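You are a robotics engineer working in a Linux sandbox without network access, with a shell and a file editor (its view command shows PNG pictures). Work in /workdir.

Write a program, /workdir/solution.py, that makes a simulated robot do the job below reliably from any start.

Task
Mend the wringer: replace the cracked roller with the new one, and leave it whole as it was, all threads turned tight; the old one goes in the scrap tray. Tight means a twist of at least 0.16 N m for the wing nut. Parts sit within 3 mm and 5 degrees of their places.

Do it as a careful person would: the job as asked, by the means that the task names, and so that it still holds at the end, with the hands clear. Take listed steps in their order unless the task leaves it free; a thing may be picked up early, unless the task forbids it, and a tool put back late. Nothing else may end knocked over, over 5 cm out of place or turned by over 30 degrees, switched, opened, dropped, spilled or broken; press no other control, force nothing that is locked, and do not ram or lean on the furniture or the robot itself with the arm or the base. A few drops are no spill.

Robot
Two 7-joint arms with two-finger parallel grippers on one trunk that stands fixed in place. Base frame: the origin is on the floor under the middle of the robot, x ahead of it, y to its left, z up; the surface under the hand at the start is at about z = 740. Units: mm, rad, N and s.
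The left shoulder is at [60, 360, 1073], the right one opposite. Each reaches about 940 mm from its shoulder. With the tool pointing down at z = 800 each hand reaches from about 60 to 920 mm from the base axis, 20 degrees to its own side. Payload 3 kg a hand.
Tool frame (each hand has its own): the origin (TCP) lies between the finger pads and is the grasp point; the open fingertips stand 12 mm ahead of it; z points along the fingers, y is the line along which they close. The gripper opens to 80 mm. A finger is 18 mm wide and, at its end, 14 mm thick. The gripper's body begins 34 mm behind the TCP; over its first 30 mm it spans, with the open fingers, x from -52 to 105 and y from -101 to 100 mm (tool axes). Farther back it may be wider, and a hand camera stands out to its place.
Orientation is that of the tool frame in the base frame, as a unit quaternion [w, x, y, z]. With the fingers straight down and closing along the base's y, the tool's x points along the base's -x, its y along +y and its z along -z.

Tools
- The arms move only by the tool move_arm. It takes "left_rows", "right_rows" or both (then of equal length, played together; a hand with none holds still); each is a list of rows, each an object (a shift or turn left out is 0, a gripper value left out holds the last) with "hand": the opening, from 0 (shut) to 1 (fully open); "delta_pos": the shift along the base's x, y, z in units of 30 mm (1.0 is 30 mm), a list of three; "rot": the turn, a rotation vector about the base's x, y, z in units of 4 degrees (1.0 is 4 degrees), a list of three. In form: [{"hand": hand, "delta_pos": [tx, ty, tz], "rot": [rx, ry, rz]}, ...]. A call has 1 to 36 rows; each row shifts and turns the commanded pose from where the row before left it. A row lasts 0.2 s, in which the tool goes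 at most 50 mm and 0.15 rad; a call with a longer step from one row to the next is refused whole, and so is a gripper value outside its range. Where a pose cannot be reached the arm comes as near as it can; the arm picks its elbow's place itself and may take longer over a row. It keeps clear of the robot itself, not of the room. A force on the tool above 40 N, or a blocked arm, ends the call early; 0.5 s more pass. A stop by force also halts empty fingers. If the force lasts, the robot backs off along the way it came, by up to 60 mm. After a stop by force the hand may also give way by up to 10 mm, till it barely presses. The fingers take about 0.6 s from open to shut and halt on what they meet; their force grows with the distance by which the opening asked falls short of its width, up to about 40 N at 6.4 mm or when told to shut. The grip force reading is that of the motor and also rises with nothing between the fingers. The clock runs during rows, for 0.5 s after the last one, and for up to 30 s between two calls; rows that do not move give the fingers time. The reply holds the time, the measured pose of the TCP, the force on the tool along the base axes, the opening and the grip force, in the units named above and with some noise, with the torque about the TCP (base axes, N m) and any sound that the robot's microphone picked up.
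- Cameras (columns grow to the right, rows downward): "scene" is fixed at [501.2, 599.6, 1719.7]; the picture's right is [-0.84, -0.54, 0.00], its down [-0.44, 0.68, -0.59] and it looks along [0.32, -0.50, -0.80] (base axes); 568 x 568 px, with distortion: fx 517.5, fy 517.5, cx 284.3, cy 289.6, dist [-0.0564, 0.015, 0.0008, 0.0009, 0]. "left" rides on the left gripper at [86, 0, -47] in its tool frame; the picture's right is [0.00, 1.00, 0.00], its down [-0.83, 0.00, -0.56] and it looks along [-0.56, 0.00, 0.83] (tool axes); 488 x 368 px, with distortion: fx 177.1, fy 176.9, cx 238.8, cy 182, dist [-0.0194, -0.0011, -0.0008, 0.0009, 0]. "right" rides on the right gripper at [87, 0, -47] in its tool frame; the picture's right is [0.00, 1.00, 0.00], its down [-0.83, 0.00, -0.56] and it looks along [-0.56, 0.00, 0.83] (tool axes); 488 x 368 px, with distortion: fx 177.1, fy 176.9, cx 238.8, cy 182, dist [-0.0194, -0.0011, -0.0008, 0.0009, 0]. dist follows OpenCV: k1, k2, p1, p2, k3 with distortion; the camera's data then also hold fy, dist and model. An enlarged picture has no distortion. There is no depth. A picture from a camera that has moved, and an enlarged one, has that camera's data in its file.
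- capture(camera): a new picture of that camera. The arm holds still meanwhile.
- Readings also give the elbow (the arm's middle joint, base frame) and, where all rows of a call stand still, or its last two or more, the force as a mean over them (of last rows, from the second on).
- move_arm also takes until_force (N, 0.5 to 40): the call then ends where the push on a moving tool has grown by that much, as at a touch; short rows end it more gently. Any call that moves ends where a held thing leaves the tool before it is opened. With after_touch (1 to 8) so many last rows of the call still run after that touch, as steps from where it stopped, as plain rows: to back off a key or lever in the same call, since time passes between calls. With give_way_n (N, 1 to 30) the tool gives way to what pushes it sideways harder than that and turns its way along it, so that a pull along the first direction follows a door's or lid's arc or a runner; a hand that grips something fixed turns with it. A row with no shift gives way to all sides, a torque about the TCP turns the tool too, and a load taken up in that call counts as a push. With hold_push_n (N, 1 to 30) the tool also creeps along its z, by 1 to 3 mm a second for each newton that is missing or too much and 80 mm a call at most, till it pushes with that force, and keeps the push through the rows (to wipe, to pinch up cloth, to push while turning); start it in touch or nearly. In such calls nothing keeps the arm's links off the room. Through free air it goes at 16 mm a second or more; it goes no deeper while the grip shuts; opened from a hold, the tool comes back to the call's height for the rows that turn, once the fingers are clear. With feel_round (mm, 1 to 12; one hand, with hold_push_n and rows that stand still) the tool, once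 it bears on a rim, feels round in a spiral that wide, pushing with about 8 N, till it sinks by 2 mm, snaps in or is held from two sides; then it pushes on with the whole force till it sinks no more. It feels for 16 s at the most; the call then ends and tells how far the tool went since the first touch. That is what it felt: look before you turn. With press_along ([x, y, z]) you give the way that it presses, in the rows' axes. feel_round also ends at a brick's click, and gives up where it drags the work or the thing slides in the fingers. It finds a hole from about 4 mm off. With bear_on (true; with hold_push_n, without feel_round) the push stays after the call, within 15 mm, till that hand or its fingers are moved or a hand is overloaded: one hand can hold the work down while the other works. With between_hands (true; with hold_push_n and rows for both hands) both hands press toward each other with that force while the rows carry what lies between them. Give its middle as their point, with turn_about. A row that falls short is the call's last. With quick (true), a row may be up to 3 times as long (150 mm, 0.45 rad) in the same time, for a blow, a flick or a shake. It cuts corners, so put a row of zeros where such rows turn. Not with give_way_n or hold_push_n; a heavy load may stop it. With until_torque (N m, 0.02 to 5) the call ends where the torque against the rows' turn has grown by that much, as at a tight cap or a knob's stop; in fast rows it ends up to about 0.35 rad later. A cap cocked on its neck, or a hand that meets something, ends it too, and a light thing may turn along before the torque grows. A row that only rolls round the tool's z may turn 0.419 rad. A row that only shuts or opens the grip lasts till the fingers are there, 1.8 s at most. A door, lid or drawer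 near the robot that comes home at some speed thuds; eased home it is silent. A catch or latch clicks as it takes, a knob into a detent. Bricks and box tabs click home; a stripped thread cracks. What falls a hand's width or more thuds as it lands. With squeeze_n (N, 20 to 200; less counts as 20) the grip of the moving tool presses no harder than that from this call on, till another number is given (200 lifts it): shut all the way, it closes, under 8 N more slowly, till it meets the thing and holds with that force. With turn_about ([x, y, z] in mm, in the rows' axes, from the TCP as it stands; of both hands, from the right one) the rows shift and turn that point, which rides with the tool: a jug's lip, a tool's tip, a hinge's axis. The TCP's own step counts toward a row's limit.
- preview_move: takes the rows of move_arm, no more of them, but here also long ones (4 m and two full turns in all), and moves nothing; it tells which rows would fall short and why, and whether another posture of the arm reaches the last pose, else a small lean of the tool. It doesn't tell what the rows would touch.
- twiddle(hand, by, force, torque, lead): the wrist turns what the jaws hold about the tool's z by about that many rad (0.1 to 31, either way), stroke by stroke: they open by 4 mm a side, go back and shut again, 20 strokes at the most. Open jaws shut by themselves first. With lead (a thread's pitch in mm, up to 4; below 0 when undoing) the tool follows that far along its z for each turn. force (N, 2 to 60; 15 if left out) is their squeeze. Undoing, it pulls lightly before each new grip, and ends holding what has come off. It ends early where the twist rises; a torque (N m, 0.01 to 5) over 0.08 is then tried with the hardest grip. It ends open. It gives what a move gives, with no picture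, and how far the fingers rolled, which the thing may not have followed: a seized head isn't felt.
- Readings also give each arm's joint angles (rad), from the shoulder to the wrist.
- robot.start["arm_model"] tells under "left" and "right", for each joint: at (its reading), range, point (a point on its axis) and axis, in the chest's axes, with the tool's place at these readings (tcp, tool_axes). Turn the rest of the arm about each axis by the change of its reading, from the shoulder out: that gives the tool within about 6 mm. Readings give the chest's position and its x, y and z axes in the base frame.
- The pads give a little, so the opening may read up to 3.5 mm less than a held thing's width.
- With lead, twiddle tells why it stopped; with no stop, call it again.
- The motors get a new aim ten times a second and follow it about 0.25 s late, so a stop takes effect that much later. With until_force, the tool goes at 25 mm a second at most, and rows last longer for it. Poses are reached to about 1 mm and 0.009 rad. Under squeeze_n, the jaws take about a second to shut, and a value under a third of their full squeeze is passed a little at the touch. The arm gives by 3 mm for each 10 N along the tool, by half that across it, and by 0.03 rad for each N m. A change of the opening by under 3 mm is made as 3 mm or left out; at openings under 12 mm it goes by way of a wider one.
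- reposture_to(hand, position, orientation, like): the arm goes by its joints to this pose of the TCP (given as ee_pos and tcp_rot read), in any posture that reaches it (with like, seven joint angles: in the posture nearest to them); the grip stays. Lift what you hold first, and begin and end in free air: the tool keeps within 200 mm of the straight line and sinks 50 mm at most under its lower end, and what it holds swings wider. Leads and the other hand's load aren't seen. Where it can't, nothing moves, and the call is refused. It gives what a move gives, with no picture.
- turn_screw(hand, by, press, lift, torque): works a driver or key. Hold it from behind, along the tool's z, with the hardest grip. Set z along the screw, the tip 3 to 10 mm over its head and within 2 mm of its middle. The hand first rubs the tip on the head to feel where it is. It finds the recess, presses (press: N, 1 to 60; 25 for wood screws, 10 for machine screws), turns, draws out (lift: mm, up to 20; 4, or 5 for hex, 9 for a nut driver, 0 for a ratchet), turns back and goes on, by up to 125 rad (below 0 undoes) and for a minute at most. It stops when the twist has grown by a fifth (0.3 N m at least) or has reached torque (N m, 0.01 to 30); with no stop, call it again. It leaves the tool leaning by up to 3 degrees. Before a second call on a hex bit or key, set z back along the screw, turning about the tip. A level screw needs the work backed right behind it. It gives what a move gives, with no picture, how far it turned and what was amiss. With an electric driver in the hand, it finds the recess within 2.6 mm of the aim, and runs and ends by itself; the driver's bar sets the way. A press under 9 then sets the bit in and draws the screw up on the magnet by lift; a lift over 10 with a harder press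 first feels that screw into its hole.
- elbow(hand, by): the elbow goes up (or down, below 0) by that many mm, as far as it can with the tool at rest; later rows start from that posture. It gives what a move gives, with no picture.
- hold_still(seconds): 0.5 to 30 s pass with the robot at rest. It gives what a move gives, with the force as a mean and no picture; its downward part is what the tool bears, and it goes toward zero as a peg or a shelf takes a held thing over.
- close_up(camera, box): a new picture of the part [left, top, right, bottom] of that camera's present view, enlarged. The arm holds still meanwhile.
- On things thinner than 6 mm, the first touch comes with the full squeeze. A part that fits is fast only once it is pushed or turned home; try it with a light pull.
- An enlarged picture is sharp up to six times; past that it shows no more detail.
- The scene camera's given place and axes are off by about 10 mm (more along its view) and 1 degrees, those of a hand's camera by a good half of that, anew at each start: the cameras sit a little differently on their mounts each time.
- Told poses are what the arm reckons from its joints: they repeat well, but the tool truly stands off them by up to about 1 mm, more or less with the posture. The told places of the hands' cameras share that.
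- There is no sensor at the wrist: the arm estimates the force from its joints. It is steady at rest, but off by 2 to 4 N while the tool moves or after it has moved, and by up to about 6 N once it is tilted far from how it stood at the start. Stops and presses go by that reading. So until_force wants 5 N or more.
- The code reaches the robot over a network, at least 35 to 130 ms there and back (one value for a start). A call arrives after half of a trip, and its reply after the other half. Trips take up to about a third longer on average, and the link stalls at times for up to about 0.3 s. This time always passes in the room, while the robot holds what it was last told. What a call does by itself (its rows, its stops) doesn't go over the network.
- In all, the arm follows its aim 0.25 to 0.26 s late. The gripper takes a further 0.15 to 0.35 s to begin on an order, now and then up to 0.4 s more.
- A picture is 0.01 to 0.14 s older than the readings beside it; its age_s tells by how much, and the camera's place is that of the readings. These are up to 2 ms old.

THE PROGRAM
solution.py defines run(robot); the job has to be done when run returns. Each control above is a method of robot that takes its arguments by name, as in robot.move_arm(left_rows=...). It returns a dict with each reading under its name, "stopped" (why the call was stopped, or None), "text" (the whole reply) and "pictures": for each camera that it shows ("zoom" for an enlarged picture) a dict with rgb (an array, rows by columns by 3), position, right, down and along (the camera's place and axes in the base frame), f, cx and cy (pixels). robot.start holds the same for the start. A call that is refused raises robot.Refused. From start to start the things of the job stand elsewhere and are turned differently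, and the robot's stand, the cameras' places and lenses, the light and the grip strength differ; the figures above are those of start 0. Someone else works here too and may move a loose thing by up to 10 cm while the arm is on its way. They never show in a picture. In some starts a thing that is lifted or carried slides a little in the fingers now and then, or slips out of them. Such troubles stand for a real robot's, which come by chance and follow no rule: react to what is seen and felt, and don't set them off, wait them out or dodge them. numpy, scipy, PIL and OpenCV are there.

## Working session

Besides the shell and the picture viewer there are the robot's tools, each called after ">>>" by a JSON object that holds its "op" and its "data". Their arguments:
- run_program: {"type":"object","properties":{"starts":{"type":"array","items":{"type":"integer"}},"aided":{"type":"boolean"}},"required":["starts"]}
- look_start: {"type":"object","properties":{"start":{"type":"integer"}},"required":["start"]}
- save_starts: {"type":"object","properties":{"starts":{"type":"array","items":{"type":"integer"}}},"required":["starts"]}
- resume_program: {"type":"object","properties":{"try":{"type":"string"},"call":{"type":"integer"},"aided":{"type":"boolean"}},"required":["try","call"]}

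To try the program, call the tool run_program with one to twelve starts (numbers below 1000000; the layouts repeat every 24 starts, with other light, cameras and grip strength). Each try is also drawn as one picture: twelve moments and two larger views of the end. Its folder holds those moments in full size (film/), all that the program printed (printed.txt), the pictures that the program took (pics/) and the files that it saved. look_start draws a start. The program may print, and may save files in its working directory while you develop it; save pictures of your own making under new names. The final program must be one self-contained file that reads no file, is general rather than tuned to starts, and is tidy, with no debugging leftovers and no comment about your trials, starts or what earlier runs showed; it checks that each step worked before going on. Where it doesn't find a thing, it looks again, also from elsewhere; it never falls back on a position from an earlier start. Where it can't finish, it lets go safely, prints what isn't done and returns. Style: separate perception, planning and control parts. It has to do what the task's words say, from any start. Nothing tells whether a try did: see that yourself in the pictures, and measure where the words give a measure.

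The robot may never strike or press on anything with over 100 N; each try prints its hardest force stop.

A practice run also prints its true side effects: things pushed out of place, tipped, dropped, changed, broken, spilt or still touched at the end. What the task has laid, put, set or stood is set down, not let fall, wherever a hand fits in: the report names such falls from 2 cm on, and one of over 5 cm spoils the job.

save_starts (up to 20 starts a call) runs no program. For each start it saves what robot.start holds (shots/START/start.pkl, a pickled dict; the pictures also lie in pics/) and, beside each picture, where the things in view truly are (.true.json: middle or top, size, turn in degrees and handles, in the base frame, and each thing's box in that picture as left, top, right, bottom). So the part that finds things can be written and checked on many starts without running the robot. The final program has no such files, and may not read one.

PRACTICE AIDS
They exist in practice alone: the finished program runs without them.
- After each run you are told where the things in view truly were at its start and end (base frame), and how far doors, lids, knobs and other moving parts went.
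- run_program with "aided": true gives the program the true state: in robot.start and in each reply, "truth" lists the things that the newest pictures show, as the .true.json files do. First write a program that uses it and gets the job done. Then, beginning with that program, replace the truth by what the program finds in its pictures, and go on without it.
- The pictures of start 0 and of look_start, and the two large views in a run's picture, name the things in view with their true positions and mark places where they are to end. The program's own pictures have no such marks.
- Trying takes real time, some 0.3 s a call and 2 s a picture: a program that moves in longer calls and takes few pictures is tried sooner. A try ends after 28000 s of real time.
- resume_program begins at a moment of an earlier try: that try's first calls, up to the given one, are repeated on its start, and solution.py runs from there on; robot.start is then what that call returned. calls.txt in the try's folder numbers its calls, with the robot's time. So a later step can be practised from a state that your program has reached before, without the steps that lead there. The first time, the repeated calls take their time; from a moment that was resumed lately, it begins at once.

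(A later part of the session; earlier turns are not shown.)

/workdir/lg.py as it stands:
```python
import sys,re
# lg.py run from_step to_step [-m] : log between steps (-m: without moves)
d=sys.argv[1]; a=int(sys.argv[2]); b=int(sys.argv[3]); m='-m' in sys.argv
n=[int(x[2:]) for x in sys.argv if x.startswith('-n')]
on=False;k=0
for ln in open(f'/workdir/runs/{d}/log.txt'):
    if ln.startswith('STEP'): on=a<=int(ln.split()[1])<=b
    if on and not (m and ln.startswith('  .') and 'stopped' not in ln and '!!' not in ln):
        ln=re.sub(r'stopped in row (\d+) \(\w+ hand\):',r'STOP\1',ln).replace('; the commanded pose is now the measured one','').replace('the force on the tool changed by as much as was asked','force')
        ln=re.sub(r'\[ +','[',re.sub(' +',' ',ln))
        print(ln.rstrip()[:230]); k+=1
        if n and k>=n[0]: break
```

>>> {"op": "run_program", "data": {"starts": [120,121,122,123,124,125,126,127,128,129,130,131]}}

```text
start 120: the program ran to its end; ended at 1072 s after 585 calls; force stops 0; side effects: none; picture: runs/042_start120/film.png
truly, at the start (base frame, mm): new roller middle [678.0, 302.0, 766.0], turned -142.0 degrees; bearing yoke middle [770.0, 0.0, 875.0], turned -90.0 degrees; pressure bar middle [770.0, 0.0, 906.0], turned -90.0 degrees; wing nut middle [770.0, 134.0, 926.0], turned -90.0 degrees; wing nut middle [770.0, -134.0, 926.0], turned -90.0 degrees; cracked roller middle [770.0, 0.0, 844.0], turned -90.0 degrees; scrap top [835.0, -327.0, 744.0], turned 9.0 degrees
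truly, at the end (base frame, mm): new roller middle [770.0, 0.0, 844.0], turned 90.0 degrees; bearing yoke middle [770.0, 1.0, 875.0], turned -90.0 degrees; pressure bar middle [769.0, 1.0, 906.0], turned -90.0 degrees; wing nut middle [770.0, 134.0, 926.0], turned 35.0 degrees; wing nut middle [770.0, -134.0, 926.0], turned -19.0 degrees; cracked roller middle [835.0, -327.0, 766.0], turned 10.0 degrees; scrap top [835.0, -327.0, 744.0], turned 9.0 degrees; scrap tray middle [835.0, -327.0, 752.0], turned 9.0 degrees
truly, parts that move: wringer crank turns from 0 (shut) to 360 (open) degrees: 0 at the start, -0.5 to 0 on the way, -0.5 at the end
Setback (fit the bearing yoke): the bearing yoke does not go in.
The wringer is mended.

start 121: the program ran to its end; ended at 1110 s after 598 calls; force stops 0; side effects: none; picture: runs/042_start121/film.png
truly, at the start (base frame, mm): new roller middle [595.0, 209.0, 762.0], turned 73.0 degrees; bearing yoke middle [720.0, 0.0, 875.0], turned -90.0 degrees; pressure bar middle [720.0, 0.0, 906.0], turned -90.0 degrees; wing nut middle [720.0, 134.0, 926.0], turned -90.0 degrees; wing nut middle [720.0, -134.0, 926.0], turned -90.0 degrees; cracked roller middle [720.0, 0.0, 844.0], turned -90.0 degrees; scrap top [790.0, -268.0, 744.0], turned 19.0 degrees; scrap tray middle [790.0, -268.0, 752.0], turned 19.0 degrees
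truly, at the end (base frame, mm): new roller middle [721.0, 1.0, 844.0], turned 90.0 degrees; bearing yoke middle [720.0, -1.0, 875.0], turned -90.0 degrees; pressure bar middle [719.0, 1.0, 906.0], turned -90.0 degrees; wing nut middle [720.0, 134.0, 926.0], turned 69.0 degrees; wing nut middle [720.0, -134.0, 926.0], turned 162.0 degrees; cracked roller middle [790.0, -265.0, 766.0], turned -162.0 degrees; scrap top [790.0, -268.0, 744.0], turned 19.0 degrees; scrap tray middle [790.0, -268.0, 752.0], turned 19.0 degrees
truly, parts that move: wringer crank turns from 0 (shut) to 360 (open) degrees: 0 at the start, -0.1 to 0 on the way, -0 at the end
Setback (tighten the left wing nut): the left wing nut is not tight yet.
The wringer is mended.

start 122: the program ran to its end; ended at 484 s after 278 calls; force stops 0; side effects: none; picture: runs/042_start122/film.png
truly, at the start (base frame, mm): new roller middle [576.0, 403.0, 762.0], turned -85.0 degrees; bearing yoke middle [770.0, 50.0, 875.0], turned -90.0 degrees; pressure bar middle [770.0, 50.0, 906.0], turned -90.0 degrees; wing nut middle [770.0, 184.0, 926.0], turned -90.0 degrees; wing nut middle [770.0, -84.0, 926.0], turned -90.0 degrees; cracked roller middle [770.0, 50.0, 844.0], turned -90.0 degrees; scrap top [773.0, -282.0, 744.0], turned 5.0 degrees
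truly, at the end (base frame, mm): new roller middle [576.0, 403.0, 762.0], turned -85.0 degrees; bearing yoke middle [616.0, 30.0, 763.0], turned -90.0 degrees; pressure bar middle [795.0, 546.0, 748.0], turned -15.0 degrees; wing nut middle [662.0, 210.0, 751.0], turned 150.0 degrees; wing nut middle [675.0, -152.0, 751.0], turned 0.0 degrees; cracked roller middle [767.0, -280.0, 766.0], turned -175.0 degrees; scrap top [773.0, -282.0, 744.0], turned 5.0 degrees; scrap tray middle [773.0, -282.0, 752.0], turned 5.0 degrees; wringer crank middle [770.0, 32.0, 797.0], turned to -0.1 degrees (shut 0.0, open 360.0)
truly, parts that move: wringer crank turns from 0 (shut) to 360 (open) degrees: 0 at the start, -0.1 to 0 on the way, -0.1 at the end
Setback (put the cracked roller in the scrap tray): the right hand fell short.
Setback (backing off): the right hand fell short.
Setback (backing off): the right hand fell short.
Setback (put the cracked roller in the scrap tray): no clear way for the right hand.
Setback (backing off): the right hand fell short.
Setback (backing off): the right hand fell short.
Setback (put the cracked roller in the scrap tray): no clear way for the right hand.
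Setback (backing off): the right hand fell short.
Setback (backing off): the right hand fell short.
Setback (put the cracked roller in the scrap tray): no clear way for the right hand.
Setback (backing off): the right hand fell short.
Setback (backing off): the right hand fell short.
Setback (put the cracked roller in the scrap tray): no clear way for the right hand.
Setback (backing off): the right hand fell short.
Setback (backing off): the right hand fell short.
Setback (put the cracked roller in the scrap tray): no clear way for the right hand.
Setback (backing off): the right hand fell short.
Setback (backing off): the right hand fell short.
Setback (put the cracked roller in the scrap tray): no clear way for the right hand.
Setback (backing off): the right hand fell short.
Setback (backing off): the right hand fell short.
Setback (put the cracked roller in the scrap tray): no clear way for the right hand.
Setback (backing off): the right hand fell short.
Setback (backing off): the right hand fell short.
Setback (put the cracked roller in the scrap tray): no clear way for the right hand.
Setback (backing off): the right hand fell short.
Setback (backing off): the right hand fell short.
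Setback (put the cracked roller in the scrap tray): no clear way for the right hand.
Setback (backing off): the right hand fell short.
Setback (backing off): the right hand fell short.
The right hand could not withdraw: no clear way for the right hand.
Stopped: could not put the cracked roller in the scrap tray. Not done: put the cracked roller in the scrap tray; fit the new roller; fit the bearing yoke; fit the pressure bar; screw on the left wing

start 123: the program ran to its end; ended at 1100 s after 570 calls; force stops 0; side effects: none; picture: runs/042_start123/film.png
truly, at the start (base frame, mm): new roller middle [701.0, 194.0, 762.0], turned 10.0 degrees; bearing yoke middle [720.0, 0.0, 875.0], turned -90.0 degrees; pressure bar middle [720.0, 0.0, 906.0], turned -90.0 degrees; wing nut middle [720.0, 134.0, 926.0], turned -90.0 degrees; wing nut middle [720.0, -134.0, 926.0], turned -90.0 degrees; cracked roller middle [720.0, 0.0, 844.0], turned -90.0 degrees; scrap top [860.0, -235.0, 744.0], turned 30.0 degrees
truly, at the end (base frame, mm): new roller middle [721.0, 0.0, 844.0], turned 90.0 degrees; bearing yoke middle [720.0, -1.0, 874.0], turned -90.0 degrees; pressure bar middle [720.0, 1.0, 905.0], turned -90.0 degrees; wing nut middle [720.0, 134.0, 926.0], turned 32.0 degrees; wing nut middle [720.0, -134.0, 926.0], turned -18.0 degrees; cracked roller middle [851.0, -239.0, 766.0], turned -150.0 degrees; scrap top [860.0, -235.0, 744.0], turned 30.0 degrees
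truly, parts that move: wringer crank turns from 0 (shut) to 360 (open) degrees: 0 at the start, 0 to 0.2 on the way, 0.1 at the end
TRACE slide_clear ['left', 'new roller', 44]
Setback (screw on the left wing nut): the thread of the left wing nut did not catch.
The wringer is mended.

start 124: the program ran to its end; ended at 1147 s after 632 calls; force stops 0; side effects: none; picture: runs/042_start124/film.png
truly, at the start (base frame, mm): new roller middle [848.0, 334.0, 770.0], turned -13.0 degrees; bearing yoke middle [770.0, 0.0, 875.0], turned -90.0 degrees; pressure bar middle [770.0, 0.0, 906.0], turned -90.0 degrees; wing nut middle [770.0, 134.0, 926.0], turned -90.0 degrees; wing nut middle [770.0, -134.0, 926.0], turned -90.0 degrees; cracked roller middle [770.0, 0.0, 844.0], turned -90.0 degrees; scrap top [894.0, -289.0, 744.0], turned 2.0 degrees
truly, at the end (base frame, mm): new roller middle [771.0, 1.0, 844.0], turned -90.0 degrees; bearing yoke middle [770.0, 0.0, 875.0], turned -90.0 degrees; pressure bar middle [770.0, 1.0, 906.0], turned -90.0 degrees; wing nut middle [770.0, 134.0, 926.0], turned 34.0 degrees; wing nut middle [770.0, -134.0, 926.0], turned 125.0 degrees; cracked roller middle [888.0, -292.0, 766.0], turned 2.0 degrees; scrap top [895.0, -289.0, 744.0], turned 2.0 degrees
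truly, parts that move: wringer crank turns from 0 (shut) to 360 (open) degrees: 0 at the start, -0.2 to 0.2 on the way, 0.2 at the end
Setback (fit the pressure bar): the pressure bar has caught by one end.
Setback (fit the pressure bar): the pressure bar has caught by one end.
Setback (screw on the left wing nut): the fingers missed the left wing nut.
Setback (screw on the right wing nut): the right wing nut slipped out of the fingers.
The wringer is mended.

start 125: the program ran to its end; ended at 1227 s after 662 calls; force stops 0; side effects: none; picture: runs/042_start125/film.png
truly, at the start (base frame, mm): new roller middle [820.0, 344.0, 770.0], turned -23.0 degrees; bearing yoke middle [720.0, 50.0, 875.0], turned -90.0 degrees; pressure bar middle [720.0, 50.0, 906.0], turned -90.0 degrees; wing nut middle [720.0, 184.0, 926.0], turned -90.0 degrees; wing nut middle [720.0, -84.0, 926.0], turned -90.0 degrees; cracked roller middle [720.0, 50.0, 844.0], turned -90.0 degrees; scrap top [781.0, -323.0, 744.0], turned 6.0 degrees
truly, at the end (base frame, mm): new roller middle [720.0, 51.0, 844.0], turned -90.0 degrees; bearing yoke middle [720.0, 49.0, 875.0], turned -90.0 degrees; pressure bar middle [720.0, 50.0, 906.0], turned -90.0 degrees; wing nut middle [720.0, 184.0, 926.0], turned -172.0 degrees; wing nut middle [720.0, -84.0, 926.0], turned 13.0 degrees; cracked roller middle [784.0, -322.0, 766.0], turned -174.0 degrees; scrap top [782.0, -323.0, 744.0], turned 6.0 degrees; scrap tray middle [782.0, -323.0, 752.0], turned 6.0 degrees
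truly, parts that move: wringer crank turns from 0 (shut) to 360 (open) degrees: 0 at the start, 0 to 0.1 on the way, 0.1 at the end
Setback (take off the pressure bar): stopped in row 35 (left hand): the held thing left the tool; the commanded pose is now the measured one.
Setback (backing off): the pressure bar slipped out of the fingers.
Setback (put the cracked roller in the scrap tray): the cracked roller slipped out of the fingers.
TRACE make_room ['cracked roller']
Setback (screw on the left wing nut): the left wing nut slipped out of the fingers.
Setback (screw on the left wing nut): the left wing nut slipped out of the fingers.
The wringer is mended.

start 126: the program ran to its end; ended at 1084 s after 566 calls; force stops 0; side effects: none; picture: runs/042_start126/film.png
truly, at the start (base frame, mm): new roller middle [737.0, 338.0, 770.0], turned 8.0 degrees; bearing yoke middle [770.0, 50.0, 875.0], turned -90.0 degrees; pressure bar middle [770.0, 50.0, 906.0], turned -90.0 degrees; wing nut middle [770.0, 184.0, 926.0], turned -90.0 degrees; wing nut middle [770.0, -84.0, 926.0], turned -90.0 degrees; cracked roller middle [770.0, 50.0, 844.0], turned -90.0 degrees; scrap top [815.0, -291.0, 744.0], turned -5.0 degrees
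truly, at the end (base frame, mm): new roller middle [770.0, 50.0, 844.0], turned -90.0 degrees; bearing yoke middle [770.0, 49.0, 875.0], turned -90.0 degrees; pressure bar middle [771.0, 50.0, 906.0], turned -90.0 degrees; wing nut middle [770.0, 184.0, 926.0], turned 39.0 degrees; wing nut middle [770.0, -84.0, 926.0], turned -16.0 degrees; cracked roller middle [814.0, -291.0, 766.0], turned 174.0 degrees; scrap top [815.0, -291.0, 744.0], turned -5.0 degrees; scrap tray middle [815.0, -291.0, 752.0], turned -5.0 degrees
truly, parts that move: wringer crank turns from 0 (shut) to 360 (open) degrees: 0 at the start, 0 to 0.3 on the way, 0.3 at the end
Setback (fit the pressure bar): the pressure bar has caught by one end.
The wringer is mended.

start 127: the program ran to its end; ended at 1010 s after 561 calls; force stops 0; side effects: none; picture: runs/042_start127/film.png
truly, at the start (base frame, mm): new roller middle [635.0, 178.0, 762.0], turned 161.0 degrees; bearing yoke middle [720.0, -50.0, 875.0], turned -90.0 degrees; pressure bar middle [720.0, -50.0, 906.0], turned -90.0 degrees; wing nut middle [720.0, 84.0, 926.0], turned -90.0 degrees; wing nut middle [720.0, -184.0, 926.0], turned -90.0 degrees; cracked roller middle [720.0, -50.0, 844.0], turned -90.0 degrees; scrap top [833.0, -382.0, 744.0], turned 14.0 degrees; wringer crank middle [720.0, -68.0, 797.0], turned to 0.0 degrees (shut 0.0, open 360.0)
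truly, at the end (base frame, mm): new roller middle [720.0, -51.0, 844.0], turned 90.0 degrees; bearing yoke middle [720.0, -50.0, 875.0], turned -90.0 degrees; pressure bar middle [721.0, -49.0, 906.0], turned -90.0 degrees; wing nut middle [720.0, 84.0, 926.0], turned 40.0 degrees; wing nut middle [720.0, -184.0, 926.0], turned -18.0 degrees; cracked roller middle [832.0, -384.0, 766.0], turned -166.0 degrees; scrap top [833.0, -382.0, 744.0], turned 14.0 degrees; scrap tray middle [833.0, -382.0, 752.0], turned 14.0 degrees
truly, parts that move: wringer crank turns from 0 (shut) to 360 (open) degrees: 0 at the start, -0.1 to 0 on the way, -0.1 at the end
The wringer is mended.

start 128: the program ran to its end; ended at 1097 s after 593 calls; force stops 0; side effects: none; picture: runs/042_start128/film.png
truly, at the start (base frame, mm): new roller middle [838.0, 200.0, 762.0], turned 1.0 degrees; bearing yoke middle [720.0, 0.0, 875.0], turned -90.0 degrees; pressure bar middle [720.0, 0.0, 906.0], turned -90.0 degrees; wing nut middle [720.0, 134.0, 926.0], turned -90.0 degrees; wing nut middle [720.0, -134.0, 926.0], turned -90.0 degrees; cracked roller middle [720.0, 0.0, 844.0], turned -90.0 degrees; scrap top [689.0, -325.0, 744.0], turned 11.0 degrees
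truly, at the end (base frame, mm): new roller middle [721.0, -1.0, 844.0], turned 90.0 degrees; bearing yoke middle [720.0, 0.0, 875.0], turned -90.0 degrees; pressure bar middle [720.0, 1.0, 906.0], turned -90.0 degrees; wing nut middle [720.0, 134.0, 926.0], turned -83.0 degrees; wing nut middle [720.0, -134.0, 926.0], turned -18.0 degrees; cracked roller middle [690.0, -328.0, 766.0], turned -169.0 degrees; scrap top [689.0, -325.0, 744.0], turned 11.0 degrees; scrap tray middle [689.0, -325.0, 752.0], turned 11.0 degrees
truly, parts that move: wringer crank turns from 0 (shut) to 360 (open) degrees: 0 at the start, -0.3 to 0 on the way, -0.2 at the end
Setback (fit the pressure bar): the pressure bar has caught by one end.
Setback (fit the pressure bar): the pressure bar has caught by one end.
Setback (fit the pressure bar): the pressure bar has caught by one end.
The wringer is mended.

start 129: the program ran to its end; ended at 1080 s after 585 calls; force stops 0; side effects: none; picture: runs/042_start129/film.png
truly, at the start (base frame, mm): new roller middle [711.0, 282.0, 770.0], turned 21.0 degrees; bearing yoke middle [720.0, -50.0, 875.0], turned -90.0 degrees; pressure bar middle [720.0, -50.0, 906.0], turned -90.0 degrees; wing nut middle [720.0, 84.0, 926.0], turned -90.0 degrees; wing nut middle [720.0, -184.0, 926.0], turned -90.0 degrees; cracked roller middle [720.0, -50.0, 844.0], turned -90.0 degrees; scrap top [837.0, -385.0, 744.0], turned -1.0 degrees; wringer crank middle [720.0, -68.0, 797.0], turned to 0.0 degrees (shut 0.0, open 360.0)
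truly, at the end (base frame, mm): new roller middle [720.0, -49.0, 844.0], turned -90.0 degrees; bearing yoke middle [720.0, -50.0, 875.0], turned -90.0 degrees; pressure bar middle [721.0, -50.0, 906.0], turned -90.0 degrees; wing nut middle [720.0, 84.0, 926.0], turned 28.0 degrees; wing nut middle [720.0, -184.0, 926.0], turned -22.0 degrees; cracked roller middle [839.0, -384.0, 766.0], turned -1.0 degrees; scrap top [838.0, -385.0, 744.0], turned -1.0 degrees; scrap tray middle [838.0, -385.0, 752.0], turned -1.0 degrees
truly, parts that move: wringer crank turns from 0 (shut) to 360 (open) degrees: 0 at the start, -0.1 to 0 on the way, -0.1 at the end
The wringer is mended.

start 130: the program ran to its end; ended at 1004 s after 573 calls; force stops 0; side effects: none; picture: runs/042_start130/film.png
truly, at the start (base frame, mm): new roller middle [696.0, 404.0, 762.0], turned 78.0 degrees; bearing yoke middle [770.0, 50.0, 875.0], turned -90.0 degrees; pressure bar middle [770.0, 50.0, 906.0], turned -90.0 degrees; wing nut middle [770.0, 184.0, 926.0], turned -90.0 degrees; wing nut middle [770.0, -84.0, 926.0], turned -90.0 degrees; cracked roller middle [770.0, 50.0, 844.0], turned -90.0 degrees; scrap top [820.0, -282.0, 744.0], turned -25.0 degrees
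truly, at the end (base frame, mm): new roller middle [770.0, 50.0, 844.0], turned 90.0 degrees; bearing yoke middle [771.0, 50.0, 875.0], turned -90.0 degrees; pressure bar middle [770.0, 50.0, 906.0], turned -90.0 degrees; wing nut middle [770.0, 184.0, 926.0], turned 25.0 degrees; wing nut middle [770.0, -84.0, 926.0], turned -16.0 degrees; cracked roller middle [823.0, -284.0, 766.0], turned -25.0 degrees; scrap top [820.0, -282.0, 744.0], turned -25.0 degrees; scrap tray middle [820.0, -282.0, 752.0], turned -25.0 degrees
truly, parts that move: wringer crank turns from 0 (shut) to 360 (open) degrees: 0 at the start, -0.1 to 0 on the way, -0.1 at the end
The wringer is mended.

start 131: the program ran to its end; ended at 1028 s after 557 calls; force stops 0; side effects: none; picture: runs/042_start131/film.png
truly, at the start (base frame, mm): new roller middle [627.0, 331.0, 762.0], turned 107.0 degrees; bearing yoke middle [720.0, 0.0, 875.0], turned -90.0 degrees; pressure bar middle [720.0, 0.0, 906.0], turned -90.0 degrees; wing nut middle [720.0, 134.0, 926.0], turned -90.0 degrees; wing nut middle [720.0, -134.0, 926.0], turned -90.0 degrees; cracked roller middle [720.0, 0.0, 844.0], turned -90.0 degrees; scrap top [706.0, -369.0, 744.0], turned -2.0 degrees
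truly, at the end (base frame, mm): new roller middle [720.0, 0.0, 844.0], turned 90.0 degrees; bearing yoke middle [720.0, -1.0, 875.0], turned -90.0 degrees; pressure bar middle [719.0, 0.0, 906.0], turned -90.0 degrees; wing nut middle [720.0, 134.0, 926.0], turned 37.0 degrees; wing nut middle [720.0, -134.0, 926.0], turned -19.0 degrees; cracked roller middle [705.0, -369.0, 766.0], turned 179.0 degrees; scrap top [706.0, -369.0, 744.0], turned -2.0 degrees; scrap tray middle [706.0, -369.0, 752.0], turned -2.0 degrees
truly, parts that move: wringer crank turns from 0 (shut) to 360 (open) degrees: 0 at the start, -0.1 to 0 on the way, -0.1 at the end
The wringer is mended.
```

```bash
cd /workdir; python3 lg.py 042_start122 5 5 | cut -c1-260 | head -50
```

```text
STEP 5 put the cracked roller in the scrap tray call 236 t=411.6
 .237 t416 l n16 [560.2 400.3 1090.7] y-0.0 F[0.5 0.1 1.7] Tz-0.05 g34.0 j7=-0.08
 .239 t418 r n10 [732.2 -287.2 914.8] y-0.2 F[1.1 -1.2 0.9] Tz-0.06 g28.2 j7=0.09
 fit43 revisit tray q=0.96 [772.8 -282.4 740.2|4.9 p-0.6 r0.2] from [771.2 -283.3 740.0|5.4 p-1.1 r0.2] n1 0.1s
 .241 t426 r n1 [732.1 -287.2 914.8] y-0.2 F[1.1 -1.3 0.7] Tz-0.05 g66.3 j7=0.09
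 .242 t431 r n20 [741.6 62.8 908.6] y89.8 F[1.2 -0.4 -0.1] Tz0.09 g66.3 j7=-0.64
 fit44 confirm roller q=0.98 [771.0 50.0 844.7|90.0 p0.2 r-24.0] from [770.4 49.7 844.0|89.9 p-0.0 r-24.0] n1 0.1s
 .244 t432 r n4 [757. 61.3 874.8] y89.5 F[0.4 -2.2 1. ] Tz0.10 g66.3 j7=-0.65
 .245 t436 r n14 [770.9 61.5 846.1] y90.1 F[0.6 -1. 0.2] Tz0.10 g66.3 j7=-0.68
 .246 t438 r n1 [770. 61.5 845.7] y90.1 F[-4.1 -4.2 0. ] Tz0.28 g43.5 j7=-0.68
 .247 t443 r n25 [771.1 61.2 921.1] y89.8 F[-0.6 -2.7 -6.4] Tz-0.03 g44.5 j7=-0.71
 fit45 inspect_grip roller q=0.95 [772.8 49.5 919.9|91.9 p7.0 r-24.2] from [772.1 49.4 920.2|89.7 p0.2 r-24.3] n5 0.4s
 .249 t452 r n36 [762.8 -269.9 823.3] y24.4 F[-0.1 -1.4 -3.8] Tz-0.07 g43.2 j7=-0.17
 .250 t454 r n5 [786.8 -281.5 805.7] y6.1 F[0.6 0.6 -3.9] Tz0.09 g43.2 j7=0.01
 fit46 inspect_grip roller q=0.98 [775.9 -282.4 801.7|6.0 p13.7 r-0.2] from [775.3 -282.8 805.6|5.2 p-0.6 r-0.2] n5 0.3s
 .252 t456 r n3 [785.4 -281.8 807. ] y5.2 F[0.5 -1.1 -4.8] Tz-0.01 g43.2 j7=0.02
 fit47 confirm tray q=1.00 [772.8 -280.6 739.3|5.0 p0.1 r0.2] from [772.8 -282.4 740.2|4.9 p-0.6 r0.2] n1 0.0s
 .254 t457 r n2 [784.7 -279.3 801.2] y5.0 F[1.6 -0.5 -4. ] Tz-0.06 g43.2 j7=0.02
 .255 t460 r n17 [780.9 -279.8 768.7] y5.1 F[-0.3 0.4 -1.9] Tz0.12 g43.2 j7=0.02 STOP15 force; the commanded pose now lies on the row's line, as far along as
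 .256 t462 r n1 [781. -279.8 768.8] y5.1 F[0.7 0.4 0.5] Tz0.11 g55.1 j7=0.02
 .257 t462 r n6 [780.9 -279.8 768.6] y5.1 F[0.8 0.3 0.3] Tz0.11 g55.1 j7=0.02 !!right hand out of reach, approached as far as the arm can: row 1 (row 1: the arm is stretched; short by 13.0 m
Setback (put the cracked roller in the scrap tray): the right hand fell short.
 .258 t464 l n1 [560.1 400.2 1090.6] y-0.1 F[1.5 1.6 0. ] Tz0.04 g54.1 j7=-0.08
 .259 t464 r n4 [782.2 -280.1 775.7] y5.1 F[0.4 0.6 -0.6] Tz-0.02 g55.1 j7=0.01 !!right hand out of reach, approached as far as the arm can: row 1 (row 1: the arm is stretched; short by 8.0 mm
Setback (backing off): the right hand fell short.
 .260 t465 r n5 [782.7 -279.7 781.2] y5.1 F[-0.1 -0.8 0.5] Tz-0.08 g55.1 j7=0.02 !!right hand out of reach, approached as far as the arm can: row 1 (row 1: the arm is stretched; short by 6.0 mm
Setback (backing off): the right hand fell short.
Setback (put the cracked roller in the scrap tray): no clear way for the right hand.
 .261 t467 r n5 [782.9 -280.5 785.5] y5.1 F[1.2 0.4 -0.9] Tz0.09 g55.1 j7=0.01 !!right hand out of reach, approached as far as the arm can: row 1 (row 1: the arm is stretched; short by 7.0 mm
Setback (backing off): the right hand fell short.
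 .262 t467 r n5 [783.7 -280.2 790. ] y5.1 F[1.2 -0.7 -0.2] Tz0.00 g55.1 j7=0.01 !!right hand out of reach, approached as far as the arm can: row 1 (row 1: the arm is stretched; short by 7.0 mm
Setback (backing off): the right hand fell short.
Setback (put the cracked roller in the scrap tray): no clear way for the right hand.
 .263 t469 r n5 [783.8 -280.1 793.1] y5.1 F[0.8 -0.7 -1.5] Tz-0.06 g55.1 j7=0.02 !!right hand out of reach, approached as far as the arm can: row 1 (row 1: the arm is stretched; short by 7.0 mm
Setback (backing off): the right hand fell short.
 .264 t469 r n5 [784. -280. 798.6] y5.1 F[0.2 -0.3 -1.6] Tz-0.09 g55.1 j7=0.02 !!right hand out of reach, approached as far as the arm can: row 1 (row 1: the arm is stretched; short by 6.0 mm
Setback (backing off): the right hand fell short.
Setback (put the cracked roller in the scrap tray): no clear way for the right hand.
 .265 t471 r n5 [784.4 -279.7 801.6] y5.1 F[0.9 0.1 0.1] Tz0.05 g55.1 j7=0.02 !!right hand out of reach, approached as far as the arm can: row 1 (row 1: the arm is stretched; short by 9.0 mm
Setback (backing off): the right hand fell short.
 .266 t472 r n5 [784.7 -279.4 807. ] y5.1 F[1. -0.5 0.3] Tz-0.02 g55.1 j7=0.02 !!right hand out of reach, approached as far as the arm can: row 1 (row 1: the arm is stretched; short by 6.0 mm
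Setback (backing off): the right hand fell short.
Setback (put the cracked roller in the scrap tray): no clear way for the right hand.
 .267 t473 r n5 [785.7 -280.3 811.2] y5.1 F[1.1 -0.6 0.3] Tz0.00 g55.1 j7=0.02 !!right hand out of reach, approached as far as the arm can: row 1 (row 1: the arm is stretched; short by 7.0 mm
Setback (backing off): the right hand fell short.
 .268 t474 r n5 [785.8 -279.9 814.8] y5.0 F[1.3 0.5 -0.4] Tz-0.07 g55.1 j7=0.02 !!right hand out of reach, approached as far as the arm can: row 1 (row 1: the arm is stretched; short by 7.0 mm
Setback (backing off): the right hand fell short.
Setback (put the cracked roller in the scrap tray): no clear way for the right hand.
 .269 t475 r n4 [786.3 -280. 822.6] y5.0 F[0.8 -0.7 -0.9] Tz0.00 g55.1 j7=0.02 !!right hand out of reach, approached as far as the arm can: row 1 (row 1: the arm is stretched; short by 8.0 mm
Setback (backing off): the right hand fell short.
```

View /workdir/runs/042_start122/film.png

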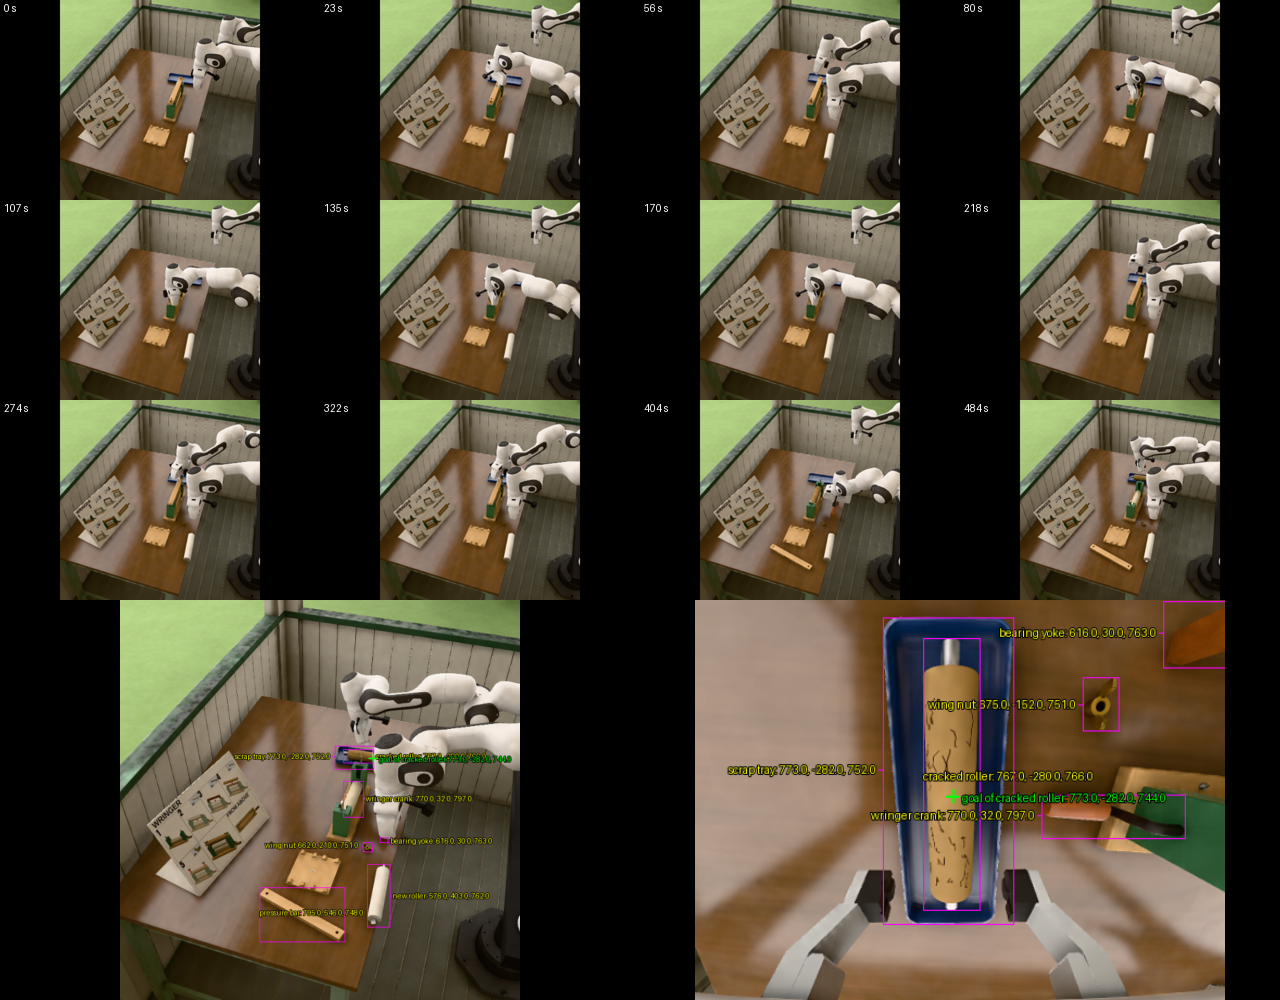

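```bash
cd /workdir; python3 lg.py 042_start128 8 8 | cut -c1-125 | sed -n '10,$p' | grep -v " [lr] n1[0-9] .*g[23][0-9].* j7=[-0-9.]*$"; python3 lg.py 042_start120 7 7 | cut -c1-105 | grep "STOP\|fit\|Setb"
```

```text
 .327 t597 r n36 [585.9 -6.1 866.3] y89.8 F[1.5 0.7 -2.7] Tz-0.03 g33.6 j7=-0.89
 fit62 inspect_grip bar q=0.98 [721.1 1.9 945.4|89.8 p0.2 r0.1] from [721.2 1.4 945.9|89.9 p-0.1 r0.1] n5 0.4s
 .330 t602 r n2 [720.4 1. 951.7] y89.8 F[0.5 -0.6 -1.4] Tz-0.03 g33.6 j7=-1.01
 fit63 sight bar q=0.88 [720.8 -1.4 945.6|90.1 p0.5 r-0.0] from [720.2 0.6 946.6|89.9 p-0.1 r0.0] n1 0.1s
 .337 t611 r n2 [719.9 3.1 938.2] y89.8 F[0.5 0.3 -0.8] Tz0.07 g33.6 j7=-1.00
 .338 t612 r n15 [720. 3.1 925.4] y89.8 F[0. -1.2 0.3] Tz0.05 g33.6 j7=-1.00 STOP6 force; the commanded pose now lies on the 
 .339 t614 r n2 [719.9 2.6 940.2] y89.8 F[0.5 0.1 -0.7] Tz0.06 g33.6 j7=-1.00
Setback (fit the pressure bar): the pressure bar has caught by one end.
 .340 t615 l n1 [588.6 169.8 1055.1] y-25.3 F[1. 1.4 -1.3] Tz-0.05 g54.0 j7=-0.21
 .341 t616 r n4 [719.6 2.6 970.4] y89.8 F[1.3 -0.4 0.2] Tz-0.15 g33.6 j7=-1.00
 .342 t618 r n4 [719.9 1.8 953. ] y89.4 F[1.4 0.6 0. ] Tz0.10 g33.6 j7=-1.00
 fit64 inspect_grip bar q=0.97 [720.3 -0.2 947.4|89.2 p-0.1 r0.1] from [721.0 -0.7 946.8|89.6 p0.1 r0.1] n5 0.5s
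 .344 t619 r n2 [719.8 1.9 953. ] y89.4 F[1.5 0.6 0. ] Tz0.10 g33.6 j7=-1.00
 .346 t623 l n12 [711.2 174.7 1007.3] y-85.2 F[0.1 1.3 -0.4] Tz0.06 g54.0 j7=-1.27
 .349 t626 l n12 [588.6 169. 1055.7] y-25.3 F[0.2 2.7 -1.4] Tz0.01 g54.0 j7=-0.21
 fit65 sight bar q=0.88 [720.3 -0.4 946.7|89.7 p0.3 r0.0] from [720.1 -0.4 946.8|89.6 p0.1 r0.1] n1 0.1s
 .351 t627 r n2 [719.5 3.6 938.6] y89.8 F[0.5 -1.1 -0.5] Tz0.03 g33.6 j7=-1.00
 .352 t629 r n15 [720. 3. 925.2] y89.8 F[0.4 -0.7 0.8] Tz0.12 g33.6 j7=-0.99 STOP6 force; the commanded pose now lies on the 
 .353 t630 r n2 [719.4 3.5 940.2] y89.8 F[0.7 -0.4 -1.3] Tz-0.08 g33.6 j7=-1.00
Setback (fit the pressure bar): the pressure bar has caught by one end.
 .354 t632 r n4 [719.2 3.5 970.4] y89.8 F[0.7 -0.6 -0.9] Tz-0.10 g33.6 j7=-1.00
 .355 t633 r n4 [719.4 2.2 952.8] y89.3 F[0.2 -0.1 0.3] Tz0.04 g33.6 j7=-0.99
 fit66 inspect_grip bar q=0.97 [719.6 0.1 947.4|89.1 p0.0 r0.2] from [720.6 -0.5 946.7|89.7 p-0.0 r0.3] n5 0.4s
 .357 t635 r n2 [719.3 2.3 952.8] y89.3 F[0.1 -0.1 0.3] Tz0.04 g33.6 j7=-0.99
 .359 t638 l n12 [710.9 174.9 1007.3] y-85.3 F[0.2 2.8 -0.5] Tz0.27 g54.0 j7=-1.29
 .362 t641 l n11 [588.5 169. 1057.1] y-25.2 F[-1.6 1.2 -1. ] Tz0.12 g54.0 j7=-0.20
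 fit67 sight bar q=0.87 [720.3 -0.3 946.5|89.8 p0.6 r0.2] from [720.1 -0.3 946.7|89.7 p0.0 r0.3] n1 0.1s
 .364 t642 r n2 [718.7 1.7 938.7] y89.4 F[1.3 0.2 -1.6] Tz0.01 g33.6 j7=-0.99
 .365 t644 r n15 [719. 2.3 925.2] y89.4 F[1.5 -0.4 -0.7] Tz0.01 g33.6 j7=-0.98 STOP6 force; the commanded pose now lies on th
 .366 t645 r n2 [718.9 1.7 941.7] y89.3 F[-0.9 2.3 -1.1] Tz0.02 g33.6 j7=-0.99
Setback (fit the pressure bar): the pressure bar has caught by one end.
 .367 t647 r n4 [718.7 1. 971.9] y89.3 F[-0.1 -0.2 -1. ] Tz-0.03 g33.6 j7=-0.99
 .368 t648 r n4 [719.4 2.3 953. ] y89.3 F[-0.3 -0.5 0.3] Tz0.10 g33.6 j7=-0.99
 fit68 inspect_grip bar q=0.97 [719.5 -0.1 948.0|89.0 p-4.0 r0.1] from [720.7 -0.1 946.8|89.9 p0.0 r0.2] n5 0.5s
 .370 t650 r n2 [720.5 2.2 952.3] y89.8 F[0.6 -0.2 0. ] Tz0.10 g33.6 j7=-1.03
 .372 t653 l n11 [710.6 173.9 1008.4] y-85.3 F[-1. 1.8 -0.8] Tz0.27 g54.0 j7=-1.30
 .375 t656 l n11 [589.2 168.9 1055.9] y-25.2 F[-0.3 1. 0.1] Tz0.16 g54.0 j7=-0.20
 fit69 sight bar q=0.84 [720.8 -1.5 946.4|89.6 p-0.1 r-0.2] from [720.2 -0.6 946.9|89.4 p-0.1 r-0.2] n1 0.1s
 .377 t658 r n2 [719.9 4.8 938.3] y90.4 F[0.8 -0.6 1.3] Tz0.12 g33.6 j7=-1.03
 .378 t659 r n15 [720.1 5.4 934.6] y90.3 F[1.2 -0.1 1.1] Tz0.09 g33.6 j7=-1.03 STOP4 force; the commanded pose now lies on th
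 .379 t660 r n2 [720. 5.1 940. ] y90.4 F[0.3 -1.1 -1.6] Tz-0.03 g33.6 j7=-1.03
 .380 t661 r n2 [719.3 0.8 938.6] y89.8 F[0.7 1.1 -0.6] Tz-0.10 g33.6 j7=-1.02
 .381 t664 r n15 [719.4 1.1 910.3] y89.8 F[1.1 0.1 0.6] Tz0.03 g33.6 j7=-1.02 STOP13 force; the commanded pose now lies on th
 .382 t665 r n1 [719.4 1. 910.3] y89.8 F[1.3 0.2 1. ] Tz0.01 g45.6 j7=-1.02
 .383 t667 r n6 [719.7 -1.9 980.4] y89.8 F[0.4 0. -0.3] Tz-0.01 g45.6 j7=-1.03
 .385 t669 l n4 [589.3 168.9 1055.9] y-25.2 F[0.3 1.3 1. ] Tz0.20 g54.0 j7=-0.20
 .388 t672 l n11 [711.4 174.1 1007.3] y-85.1 F[-1.5 1.6 -0.2] Tz0.27 g54.0 j7=-1.30
 fit70 sight bar q=0.94 [719.9 -1.4 904.2|89.8 p-0.1 r-0.7] from [719.9 -2.5 904.6|89.6 p-0.0 r-0.3] n1 0.1s
 done [719.9 -1.4 904.2|89.8 p-0.1 r-0.7] truth []
STEP 7 fit the bearing yoke call 290 t=521.9
 fit55 confirm yoke q=0.99 [627.9 3.7 762.7|90.1 p0.0 r-0.1] from [628.3 2.9 763.3|90.0 p-0.1 r-0.0] n1 0
 fit56 inspect_grip yoke q=0.96 [627.4 4.5 787.2|89.8 p-0.3 r-0.1] from [627.5 3.0 787.5|90.1 p0.1 r-0.1]
 fit57 inspect_grip yoke q=0.92 [769.9 -0.7 920.0|89.3 p-0.1 r-0.1] from [769.9 -0.7 920.7|89.7 p0.1 r-0.
 fit58 sight yoke q=0.93 [768.7 -0.1 922.0|89.7 p0.3 r-0.1] from [769.8 -0.1 920.6|89.8 p0.0 r-0.1] n1 0.
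 .310 t556 l n16 [771. -1.2 915.1] y-89.8 F[0. -0.8 0.5] Tz0.03 g21.9 j7=-0.98 STOP4 force; the commanded
 .313 t560 l n16 [771.7 1. 915.1] y-90.3 F[0.9 -0.3 0.1] Tz-0.01 g21.9 j7=-1.00 STOP4 force; the commande
 .316 t563 l n16 [771. -1.6 914.9] y-89.8 F[0.4 -0.2 -0.1] Tz0.00 g21.9 j7=-0.99 STOP4 force; the command
 .319 t567 l n16 [771.2 2. 915. ] y-89.8 F[0.6 -0.5 0. ] Tz0.05 g21.9 j7=-0.99 STOP4 force; the commanded
 .322 t570 l n16 [770.9 -3.1 914.9] y-90.3 F[-0.3 0. 0.9] Tz0.00 g21.9 j7=-0.99 STOP4 force; the commande
 .325 t573 l n16 [770.6 -0.9 914.8] y-89.8 F[-0.3 -0.7 1.1] Tz0.03 g21.9 j7=-0.98 STOP4 force; the comman
 .328 t577 l n16 [771.2 0.5 909.3] y-90.2 F[-1.7 0.4 -0.2] Tz-0.07 g21.9 j7=-0.99 STOP5 force; the comman
Setback (fit the bearing yoke): the bearing yoke does not go in.
 fit59 inspect_grip yoke q=0.92 [771.7 0.5 919.6|90.0 p0.8 r0.4] from [770.6 -1.0 921.3|90.2 p0.3 r0.0] n
 fit60 sight yoke q=0.90 [770.5 -0.2 921.0|90.4 p1.0 r-0.1] from [770.4 -0.4 920.7|90.2 p0.3 r0.0] n1 0.1
 .341 t592 l n16 [771.6 -1.1 914.7] y-90.3 F[-0.5 -0.6 0.6] Tz0.01 g21.9 j7=-1.00 STOP4 force; the comman
 .344 t597 l n16 [770.4 0.7 887.7] y-90.2 F[-1.2 -0.1 0.8] Tz0.25 g21.9 j7=-1.00 STOP14 force; the comman
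 fit61 sight yoke q=0.96 [769.3 1.1 875.2|89.8 p0.0 r-0.7] from [769.3 1.0 875.8|90.0 p0.0 r-0.1] n1 0.1s
```

```bash
cd /workdir; for s in 124 126; do python3 lg.py 042_start$s 8 8 | cut -c1-125 | grep "STOP\|sight\|Setb\|inspect"; done; python3 lg.py 042_start124 9 9 | cut -c1-125 | head -14;  python3 lg.py 042_start123 9 9 | cut -c1-125 | sed -n 10,32p
```

```text
 .320 t583 r n15 [798. -471.7 753.2] y15.7 F[-1.4 -0.9 0. ] Tz0.06 g55.1 j7=-0.42 STOP15 force; the commanded pose now lies o
 fit62 inspect_grip bar q=1.00 [808.9 -467.7 774.8|15.4 p0.1 r-0.0] from [809.0 -467.7 774.2|15.4 p-0.3 r-0.0] n5 0.4s
 fit63 inspect_grip bar q=1.00 [769.4 1.1 947.7|89.8 p0.2 r-0.2] from [769.5 1.1 947.2|89.7 p-0.1 r-0.2] n5 0.4s
 fit64 sight bar q=0.98 [769.1 -0.9 947.5|89.7 p0.2 r0.2] from [768.9 0.6 948.0|89.8 p-0.1 r-0.2] n1 0.1s
 .336 t612 r n15 [770.2 -9.9 917.8] y90.3 F[-2.3 -1.8 1.8] Tz-0.13 g33.5 j7=-1.03 STOP9 force; the commanded pose now lies on
 .337 t614 r n9 [770. -9.7 917.1] y90.4 F[-1.4 -0.5 -1. ] Tz-0.09 g33.5 j7=-1.03 STOP5 force; the commanded pose now lies on 
Setback (fit the pressure bar): the pressure bar has caught by one end.
 fit65 inspect_grip bar q=1.00 [770.2 1.2 948.9|90.5 p2.4 r-0.0] from [770.5 1.2 947.3|90.1 p-0.2 r0.0] n5 0.4s
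 fit66 sight bar q=1.00 [769.0 1.2 947.1|90.2 p-0.1 r-0.2] from [769.2 1.1 948.1|90.2 p-0.2 r-0.1] n1 0.1s
 .351 t630 r n15 [770.5 -8.8 925.7] y90.1 F[-0.7 -0.5 1. ] Tz-0.01 g33.5 j7=-1.01 STOP6 force; the commanded pose now lies on
Setback (fit the pressure bar): the pressure bar has caught by one end.
 fit67 inspect_grip bar q=1.00 [770.1 1.4 949.2|90.2 p0.4 r0.2] from [770.0 1.4 948.1|90.2 p0.3 r0.2] n5 0.4s
 fit68 sight bar q=0.95 [770.1 0.9 947.7|90.2 p0.3 r0.2] from [769.9 0.9 947.7|90.3 p0.3 r0.3] n1 0.1s
 .364 t646 r n15 [770.8 -10.7 911. ] y90.1 F[-1.1 0.6 -0.4] Tz-0.05 g33.5 j7=-1.01 STOP14 force; the commanded pose now lies 
 fit69 sight bar q=0.95 [769.3 -0.2 905.4|90.1 p0.0 r-0.9] from [770.7 -0.0 906.1|90.1 p0.2 r-0.1] n1 0.1s
 .322 t607 l n15 [784.3 549.2 752.8] y-15.1 F[1.3 2. 1.4] Tz-0.01 g56.1 j7=-0.56 STOP15 force; the commanded pose now lies on
 fit62 inspect_grip bar q=1.00 [795.8 546.4 772.9|165.0 p0.2 r-0.1] from [796.5 546.7 773.4|165.1 p0.3 r-0.1] n5 0.3s
 fit63 inspect_grip bar q=1.00 [770.0 49.1 947.3|90.1 p-0.3 r-0.1] from [770.6 49.1 947.7|90.2 p-0.1 r-0.1] n5 0.3s
 fit64 sight bar q=0.97 [769.1 49.6 947.9|90.1 p-0.3 r0.0] from [769.5 49.8 947.8|90.1 p-0.0 r-0.2] n1 0.1s
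 .338 t636 l n15 [770.6 61.4 926.2] y-89.8 F[0.3 1.2 -2. ] Tz-0.09 g33.7 j7=-1.08 STOP6 force; the commanded pose now lies on
Setback (fit the pressure bar): the pressure bar has caught by one end.
 fit65 inspect_grip bar q=1.00 [770.4 49.0 947.8|89.6 p-0.0 r-0.2] from [770.5 49.0 948.2|89.7 p-0.0 r-0.2] n5 0.3s
 fit66 sight bar q=0.98 [770.2 49.6 948.2|89.7 p-0.0 r-0.2] from [769.6 49.5 948.3|89.7 p0.1 r-0.2] n1 0.1s
 .351 t654 l n15 [769.5 63.1 911.4] y-90.2 F[0.8 3. 0.1] Tz0.07 g33.7 j7=-1.08 STOP14 force; the commanded pose now lies on t
 fit67 sight bar q=0.98 [770.5 51.0 905.8|90.0 p0.0 r1.1] from [769.6 51.1 906.3|89.9 p0.0 r-0.1] n1 0.1s
STEP 9 screw on the left wing nut call 372 t=653.0
 .373 t657 r n16 [559.4 -400. 1090.3] y-0.2 F[-0.8 -0.1 -0.2] Tz-0.15 g45.7 j7=-0.07
 .374 t658 l n1 [760.2 176. 1013.9] y-85.0 F[-0.3 3.2 -1. ] Tz0.13 g40.0 j7=-1.27
 .375 t661 l n9 [663.3 215.3 822.7] y-59.3 F[-1.6 1.9 -0.8] Tz0.16 g40.0 j7=-0.68
 fit70 confirm nut q=0.95 [663.4 215.6 749.5|-59.6 p0.1 r-0.0] from [663.3 215.9 750.1|-59.4 p-0.2 r0.1] n1 0.1s
 .377 t662 l n4 [663.3 215.5 783.5] y-59.7 F[-0.7 3.2 -0.2] Tz-0.05 g40.0 j7=-0.68
 .378 t666 l n14 [663.6 215.4 751.4] y-59.8 F[-0.5 1.8 1.4] Tz0.22 g40.0 j7=-0.67 STOP14 force; the commanded pose now lies o
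 .379 t667 l n2 [663.5 215.9 752.6] y-59.8 F[-0.3 1.9 0.8] Tz0.19 g40.0 j7=-0.67
 .380 t669 l n1 [663.5 215.9 752.6] y-59.8 F[-0.2 1.9 0.9] Tz0.18 g0.0 j7=-0.67
Setback (screw on the left wing nut): the fingers missed the left wing nut.
 .381 t670 l n1 [663.6 215.9 752.6] y-59.8 F[-0.2 1.9 0.8] Tz0.17 g54.4 j7=-0.67
 .382 t672 l n5 [663.2 215.5 797. ] y-59.8 F[-1. 2.1 -0.7] Tz-0.05 g54.4 j7=-0.68
 .383 t672 r n1 [559.6 -399.7 1090.3] y-0.1 F[-1.6 0.8 -0.3] Tz-0.12 g53.6 j7=-0.07
 .385 t676 l n12 [598.6 212.4 977.4] y0.2 F[0. 2.9 -0.4] Tz0.04 g54.4 j7=0.25
 .363 t675 l n12 [615.4 323. 778.1] y-60.2 F[2.6 0.7 -0.5] Tz-0.20 g17.1 j7=-0.84
 fit68 inspect_grip nut q=0.92 [616.4 322.4 774.6|-60.0 p0.4 r0.5] from [615.5 323.0 774.3|-59.9 p0.1 r-0.2] n3 0.4s
 .365 t682 l n31 [719.5 132.6 954.2] y71.0 F[1.8 -1.4 -0.8] Tz-0.08 g17.1 j7=1.51
 fit69 inspect_grip nut q=0.98 [720.1 134.4 951.2|71.2 p-0.7 r-0.5] from [720.2 134.4 951.2|71.1 p-0.3 r-0.2] n3 0.3s
 .367 t684 l n2 [719.8 132.2 954. ] y71.4 F[1.2 0. -0.8] Tz0.00 g17.1 j7=1.53
 .368 t686 l n14 [719.8 132.6 936.1] y71.4 F[3. 0. 1.6] Tz-0.07 g16.0 j7=1.52 STOP8 force; the commanded pose now lies on the
 .369 t694 l n35 [720.9 133.6 935.9] y160.5 F[-1.5 -1.2 0.4] Tz-0.06 g16.0 j7=-2.89
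 .370 t695 l n2 [721.7 134.1 939. ] y160.9 F[3.7 -0.7 -0.5] Tz-0.16 g16.0 j7=-2.89
Setback (screw on the left wing nut): the thread of the left wing nut did not catch.
 .371 t696 l n4 [722.3 133.6 969.6] y160.9 F[2.9 -0.2 -1.5] Tz0.01 g16.0 j7=-2.90
 .372 t697 r n1 [560.2 -399.8 1090.6] y-0.1 F[0.1 -0.9 -1.7] Tz-0.08 g53.6 j7=-0.06
 .373 t706 l n36 [733.1 133.5 956.4] y30.9 F[2.3 0.7 0. ] Tz-0.23 g16.0 j7=0.85
 .374 t708 l n7 [720.2 133.7 955. ] y70.7 F[1.3 -0.4 -0.1] Tz-0.02 g16.0 j7=1.51
 fit70 inspect_grip nut q=0.97 [721.3 137.0 951.6|95.7 p-3.3 r1.5] from [720.8 135.3 951.9|70.9 p-0.1 r0.0] n3 0.4s
 .376 t710 l n5 [717.9 132.2 954.7] y46.6 F[2.4 -0.9 -0.1] Tz-0.02 g16.0 j7=1.16
 .377 t712 l n14 [718.4 131.6 935.2] y46.6 F[3.7 -1. 0.4] Tz0.03 g16.0 j7=1.16 STOP8 force; the commanded pose now lies on th
 .378 t720 l n35 [721.6 132. 934.2] y136.2 F[-2.7 0.9 -2.5] Tz-0.06 g16.0 j7=-3.28
 .379 t721 l n2 [721.6 132. 934.2] y136.2 F[0. -0.3 -9.6] Tz-0.07 g16.0 j7=-3.29
 .380 t722 l n1 [721.6 132. 934.2] y136.2 F[-2.4 0.9 -2.2] Tz-0.08 g16.0 j7=-3.29
 .381 t723 l n1 [721.6 132. 934.3] y136.2 F[2.6 1.6 -0.5] Tz-0.09 g54.0 j7=-3.28
 .382 t725 l n4 [723.2 132.6 974.8] y136.3 F[2.2 -1.5 0.6] Tz-0.16 g54.0 j7=-3.30
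 .383 t728 l n13 [720.7 134.8 985.7] y-154.1 F[3.3 -0.6 1.1] Tz0.01 g54.0 j7=-2.17
 .385 t730 l n8 [720.1 134.8 985. ] y26.3 F[3.8 0.5 1.4] Tz-0.08 g54.0 j7=0.80
```

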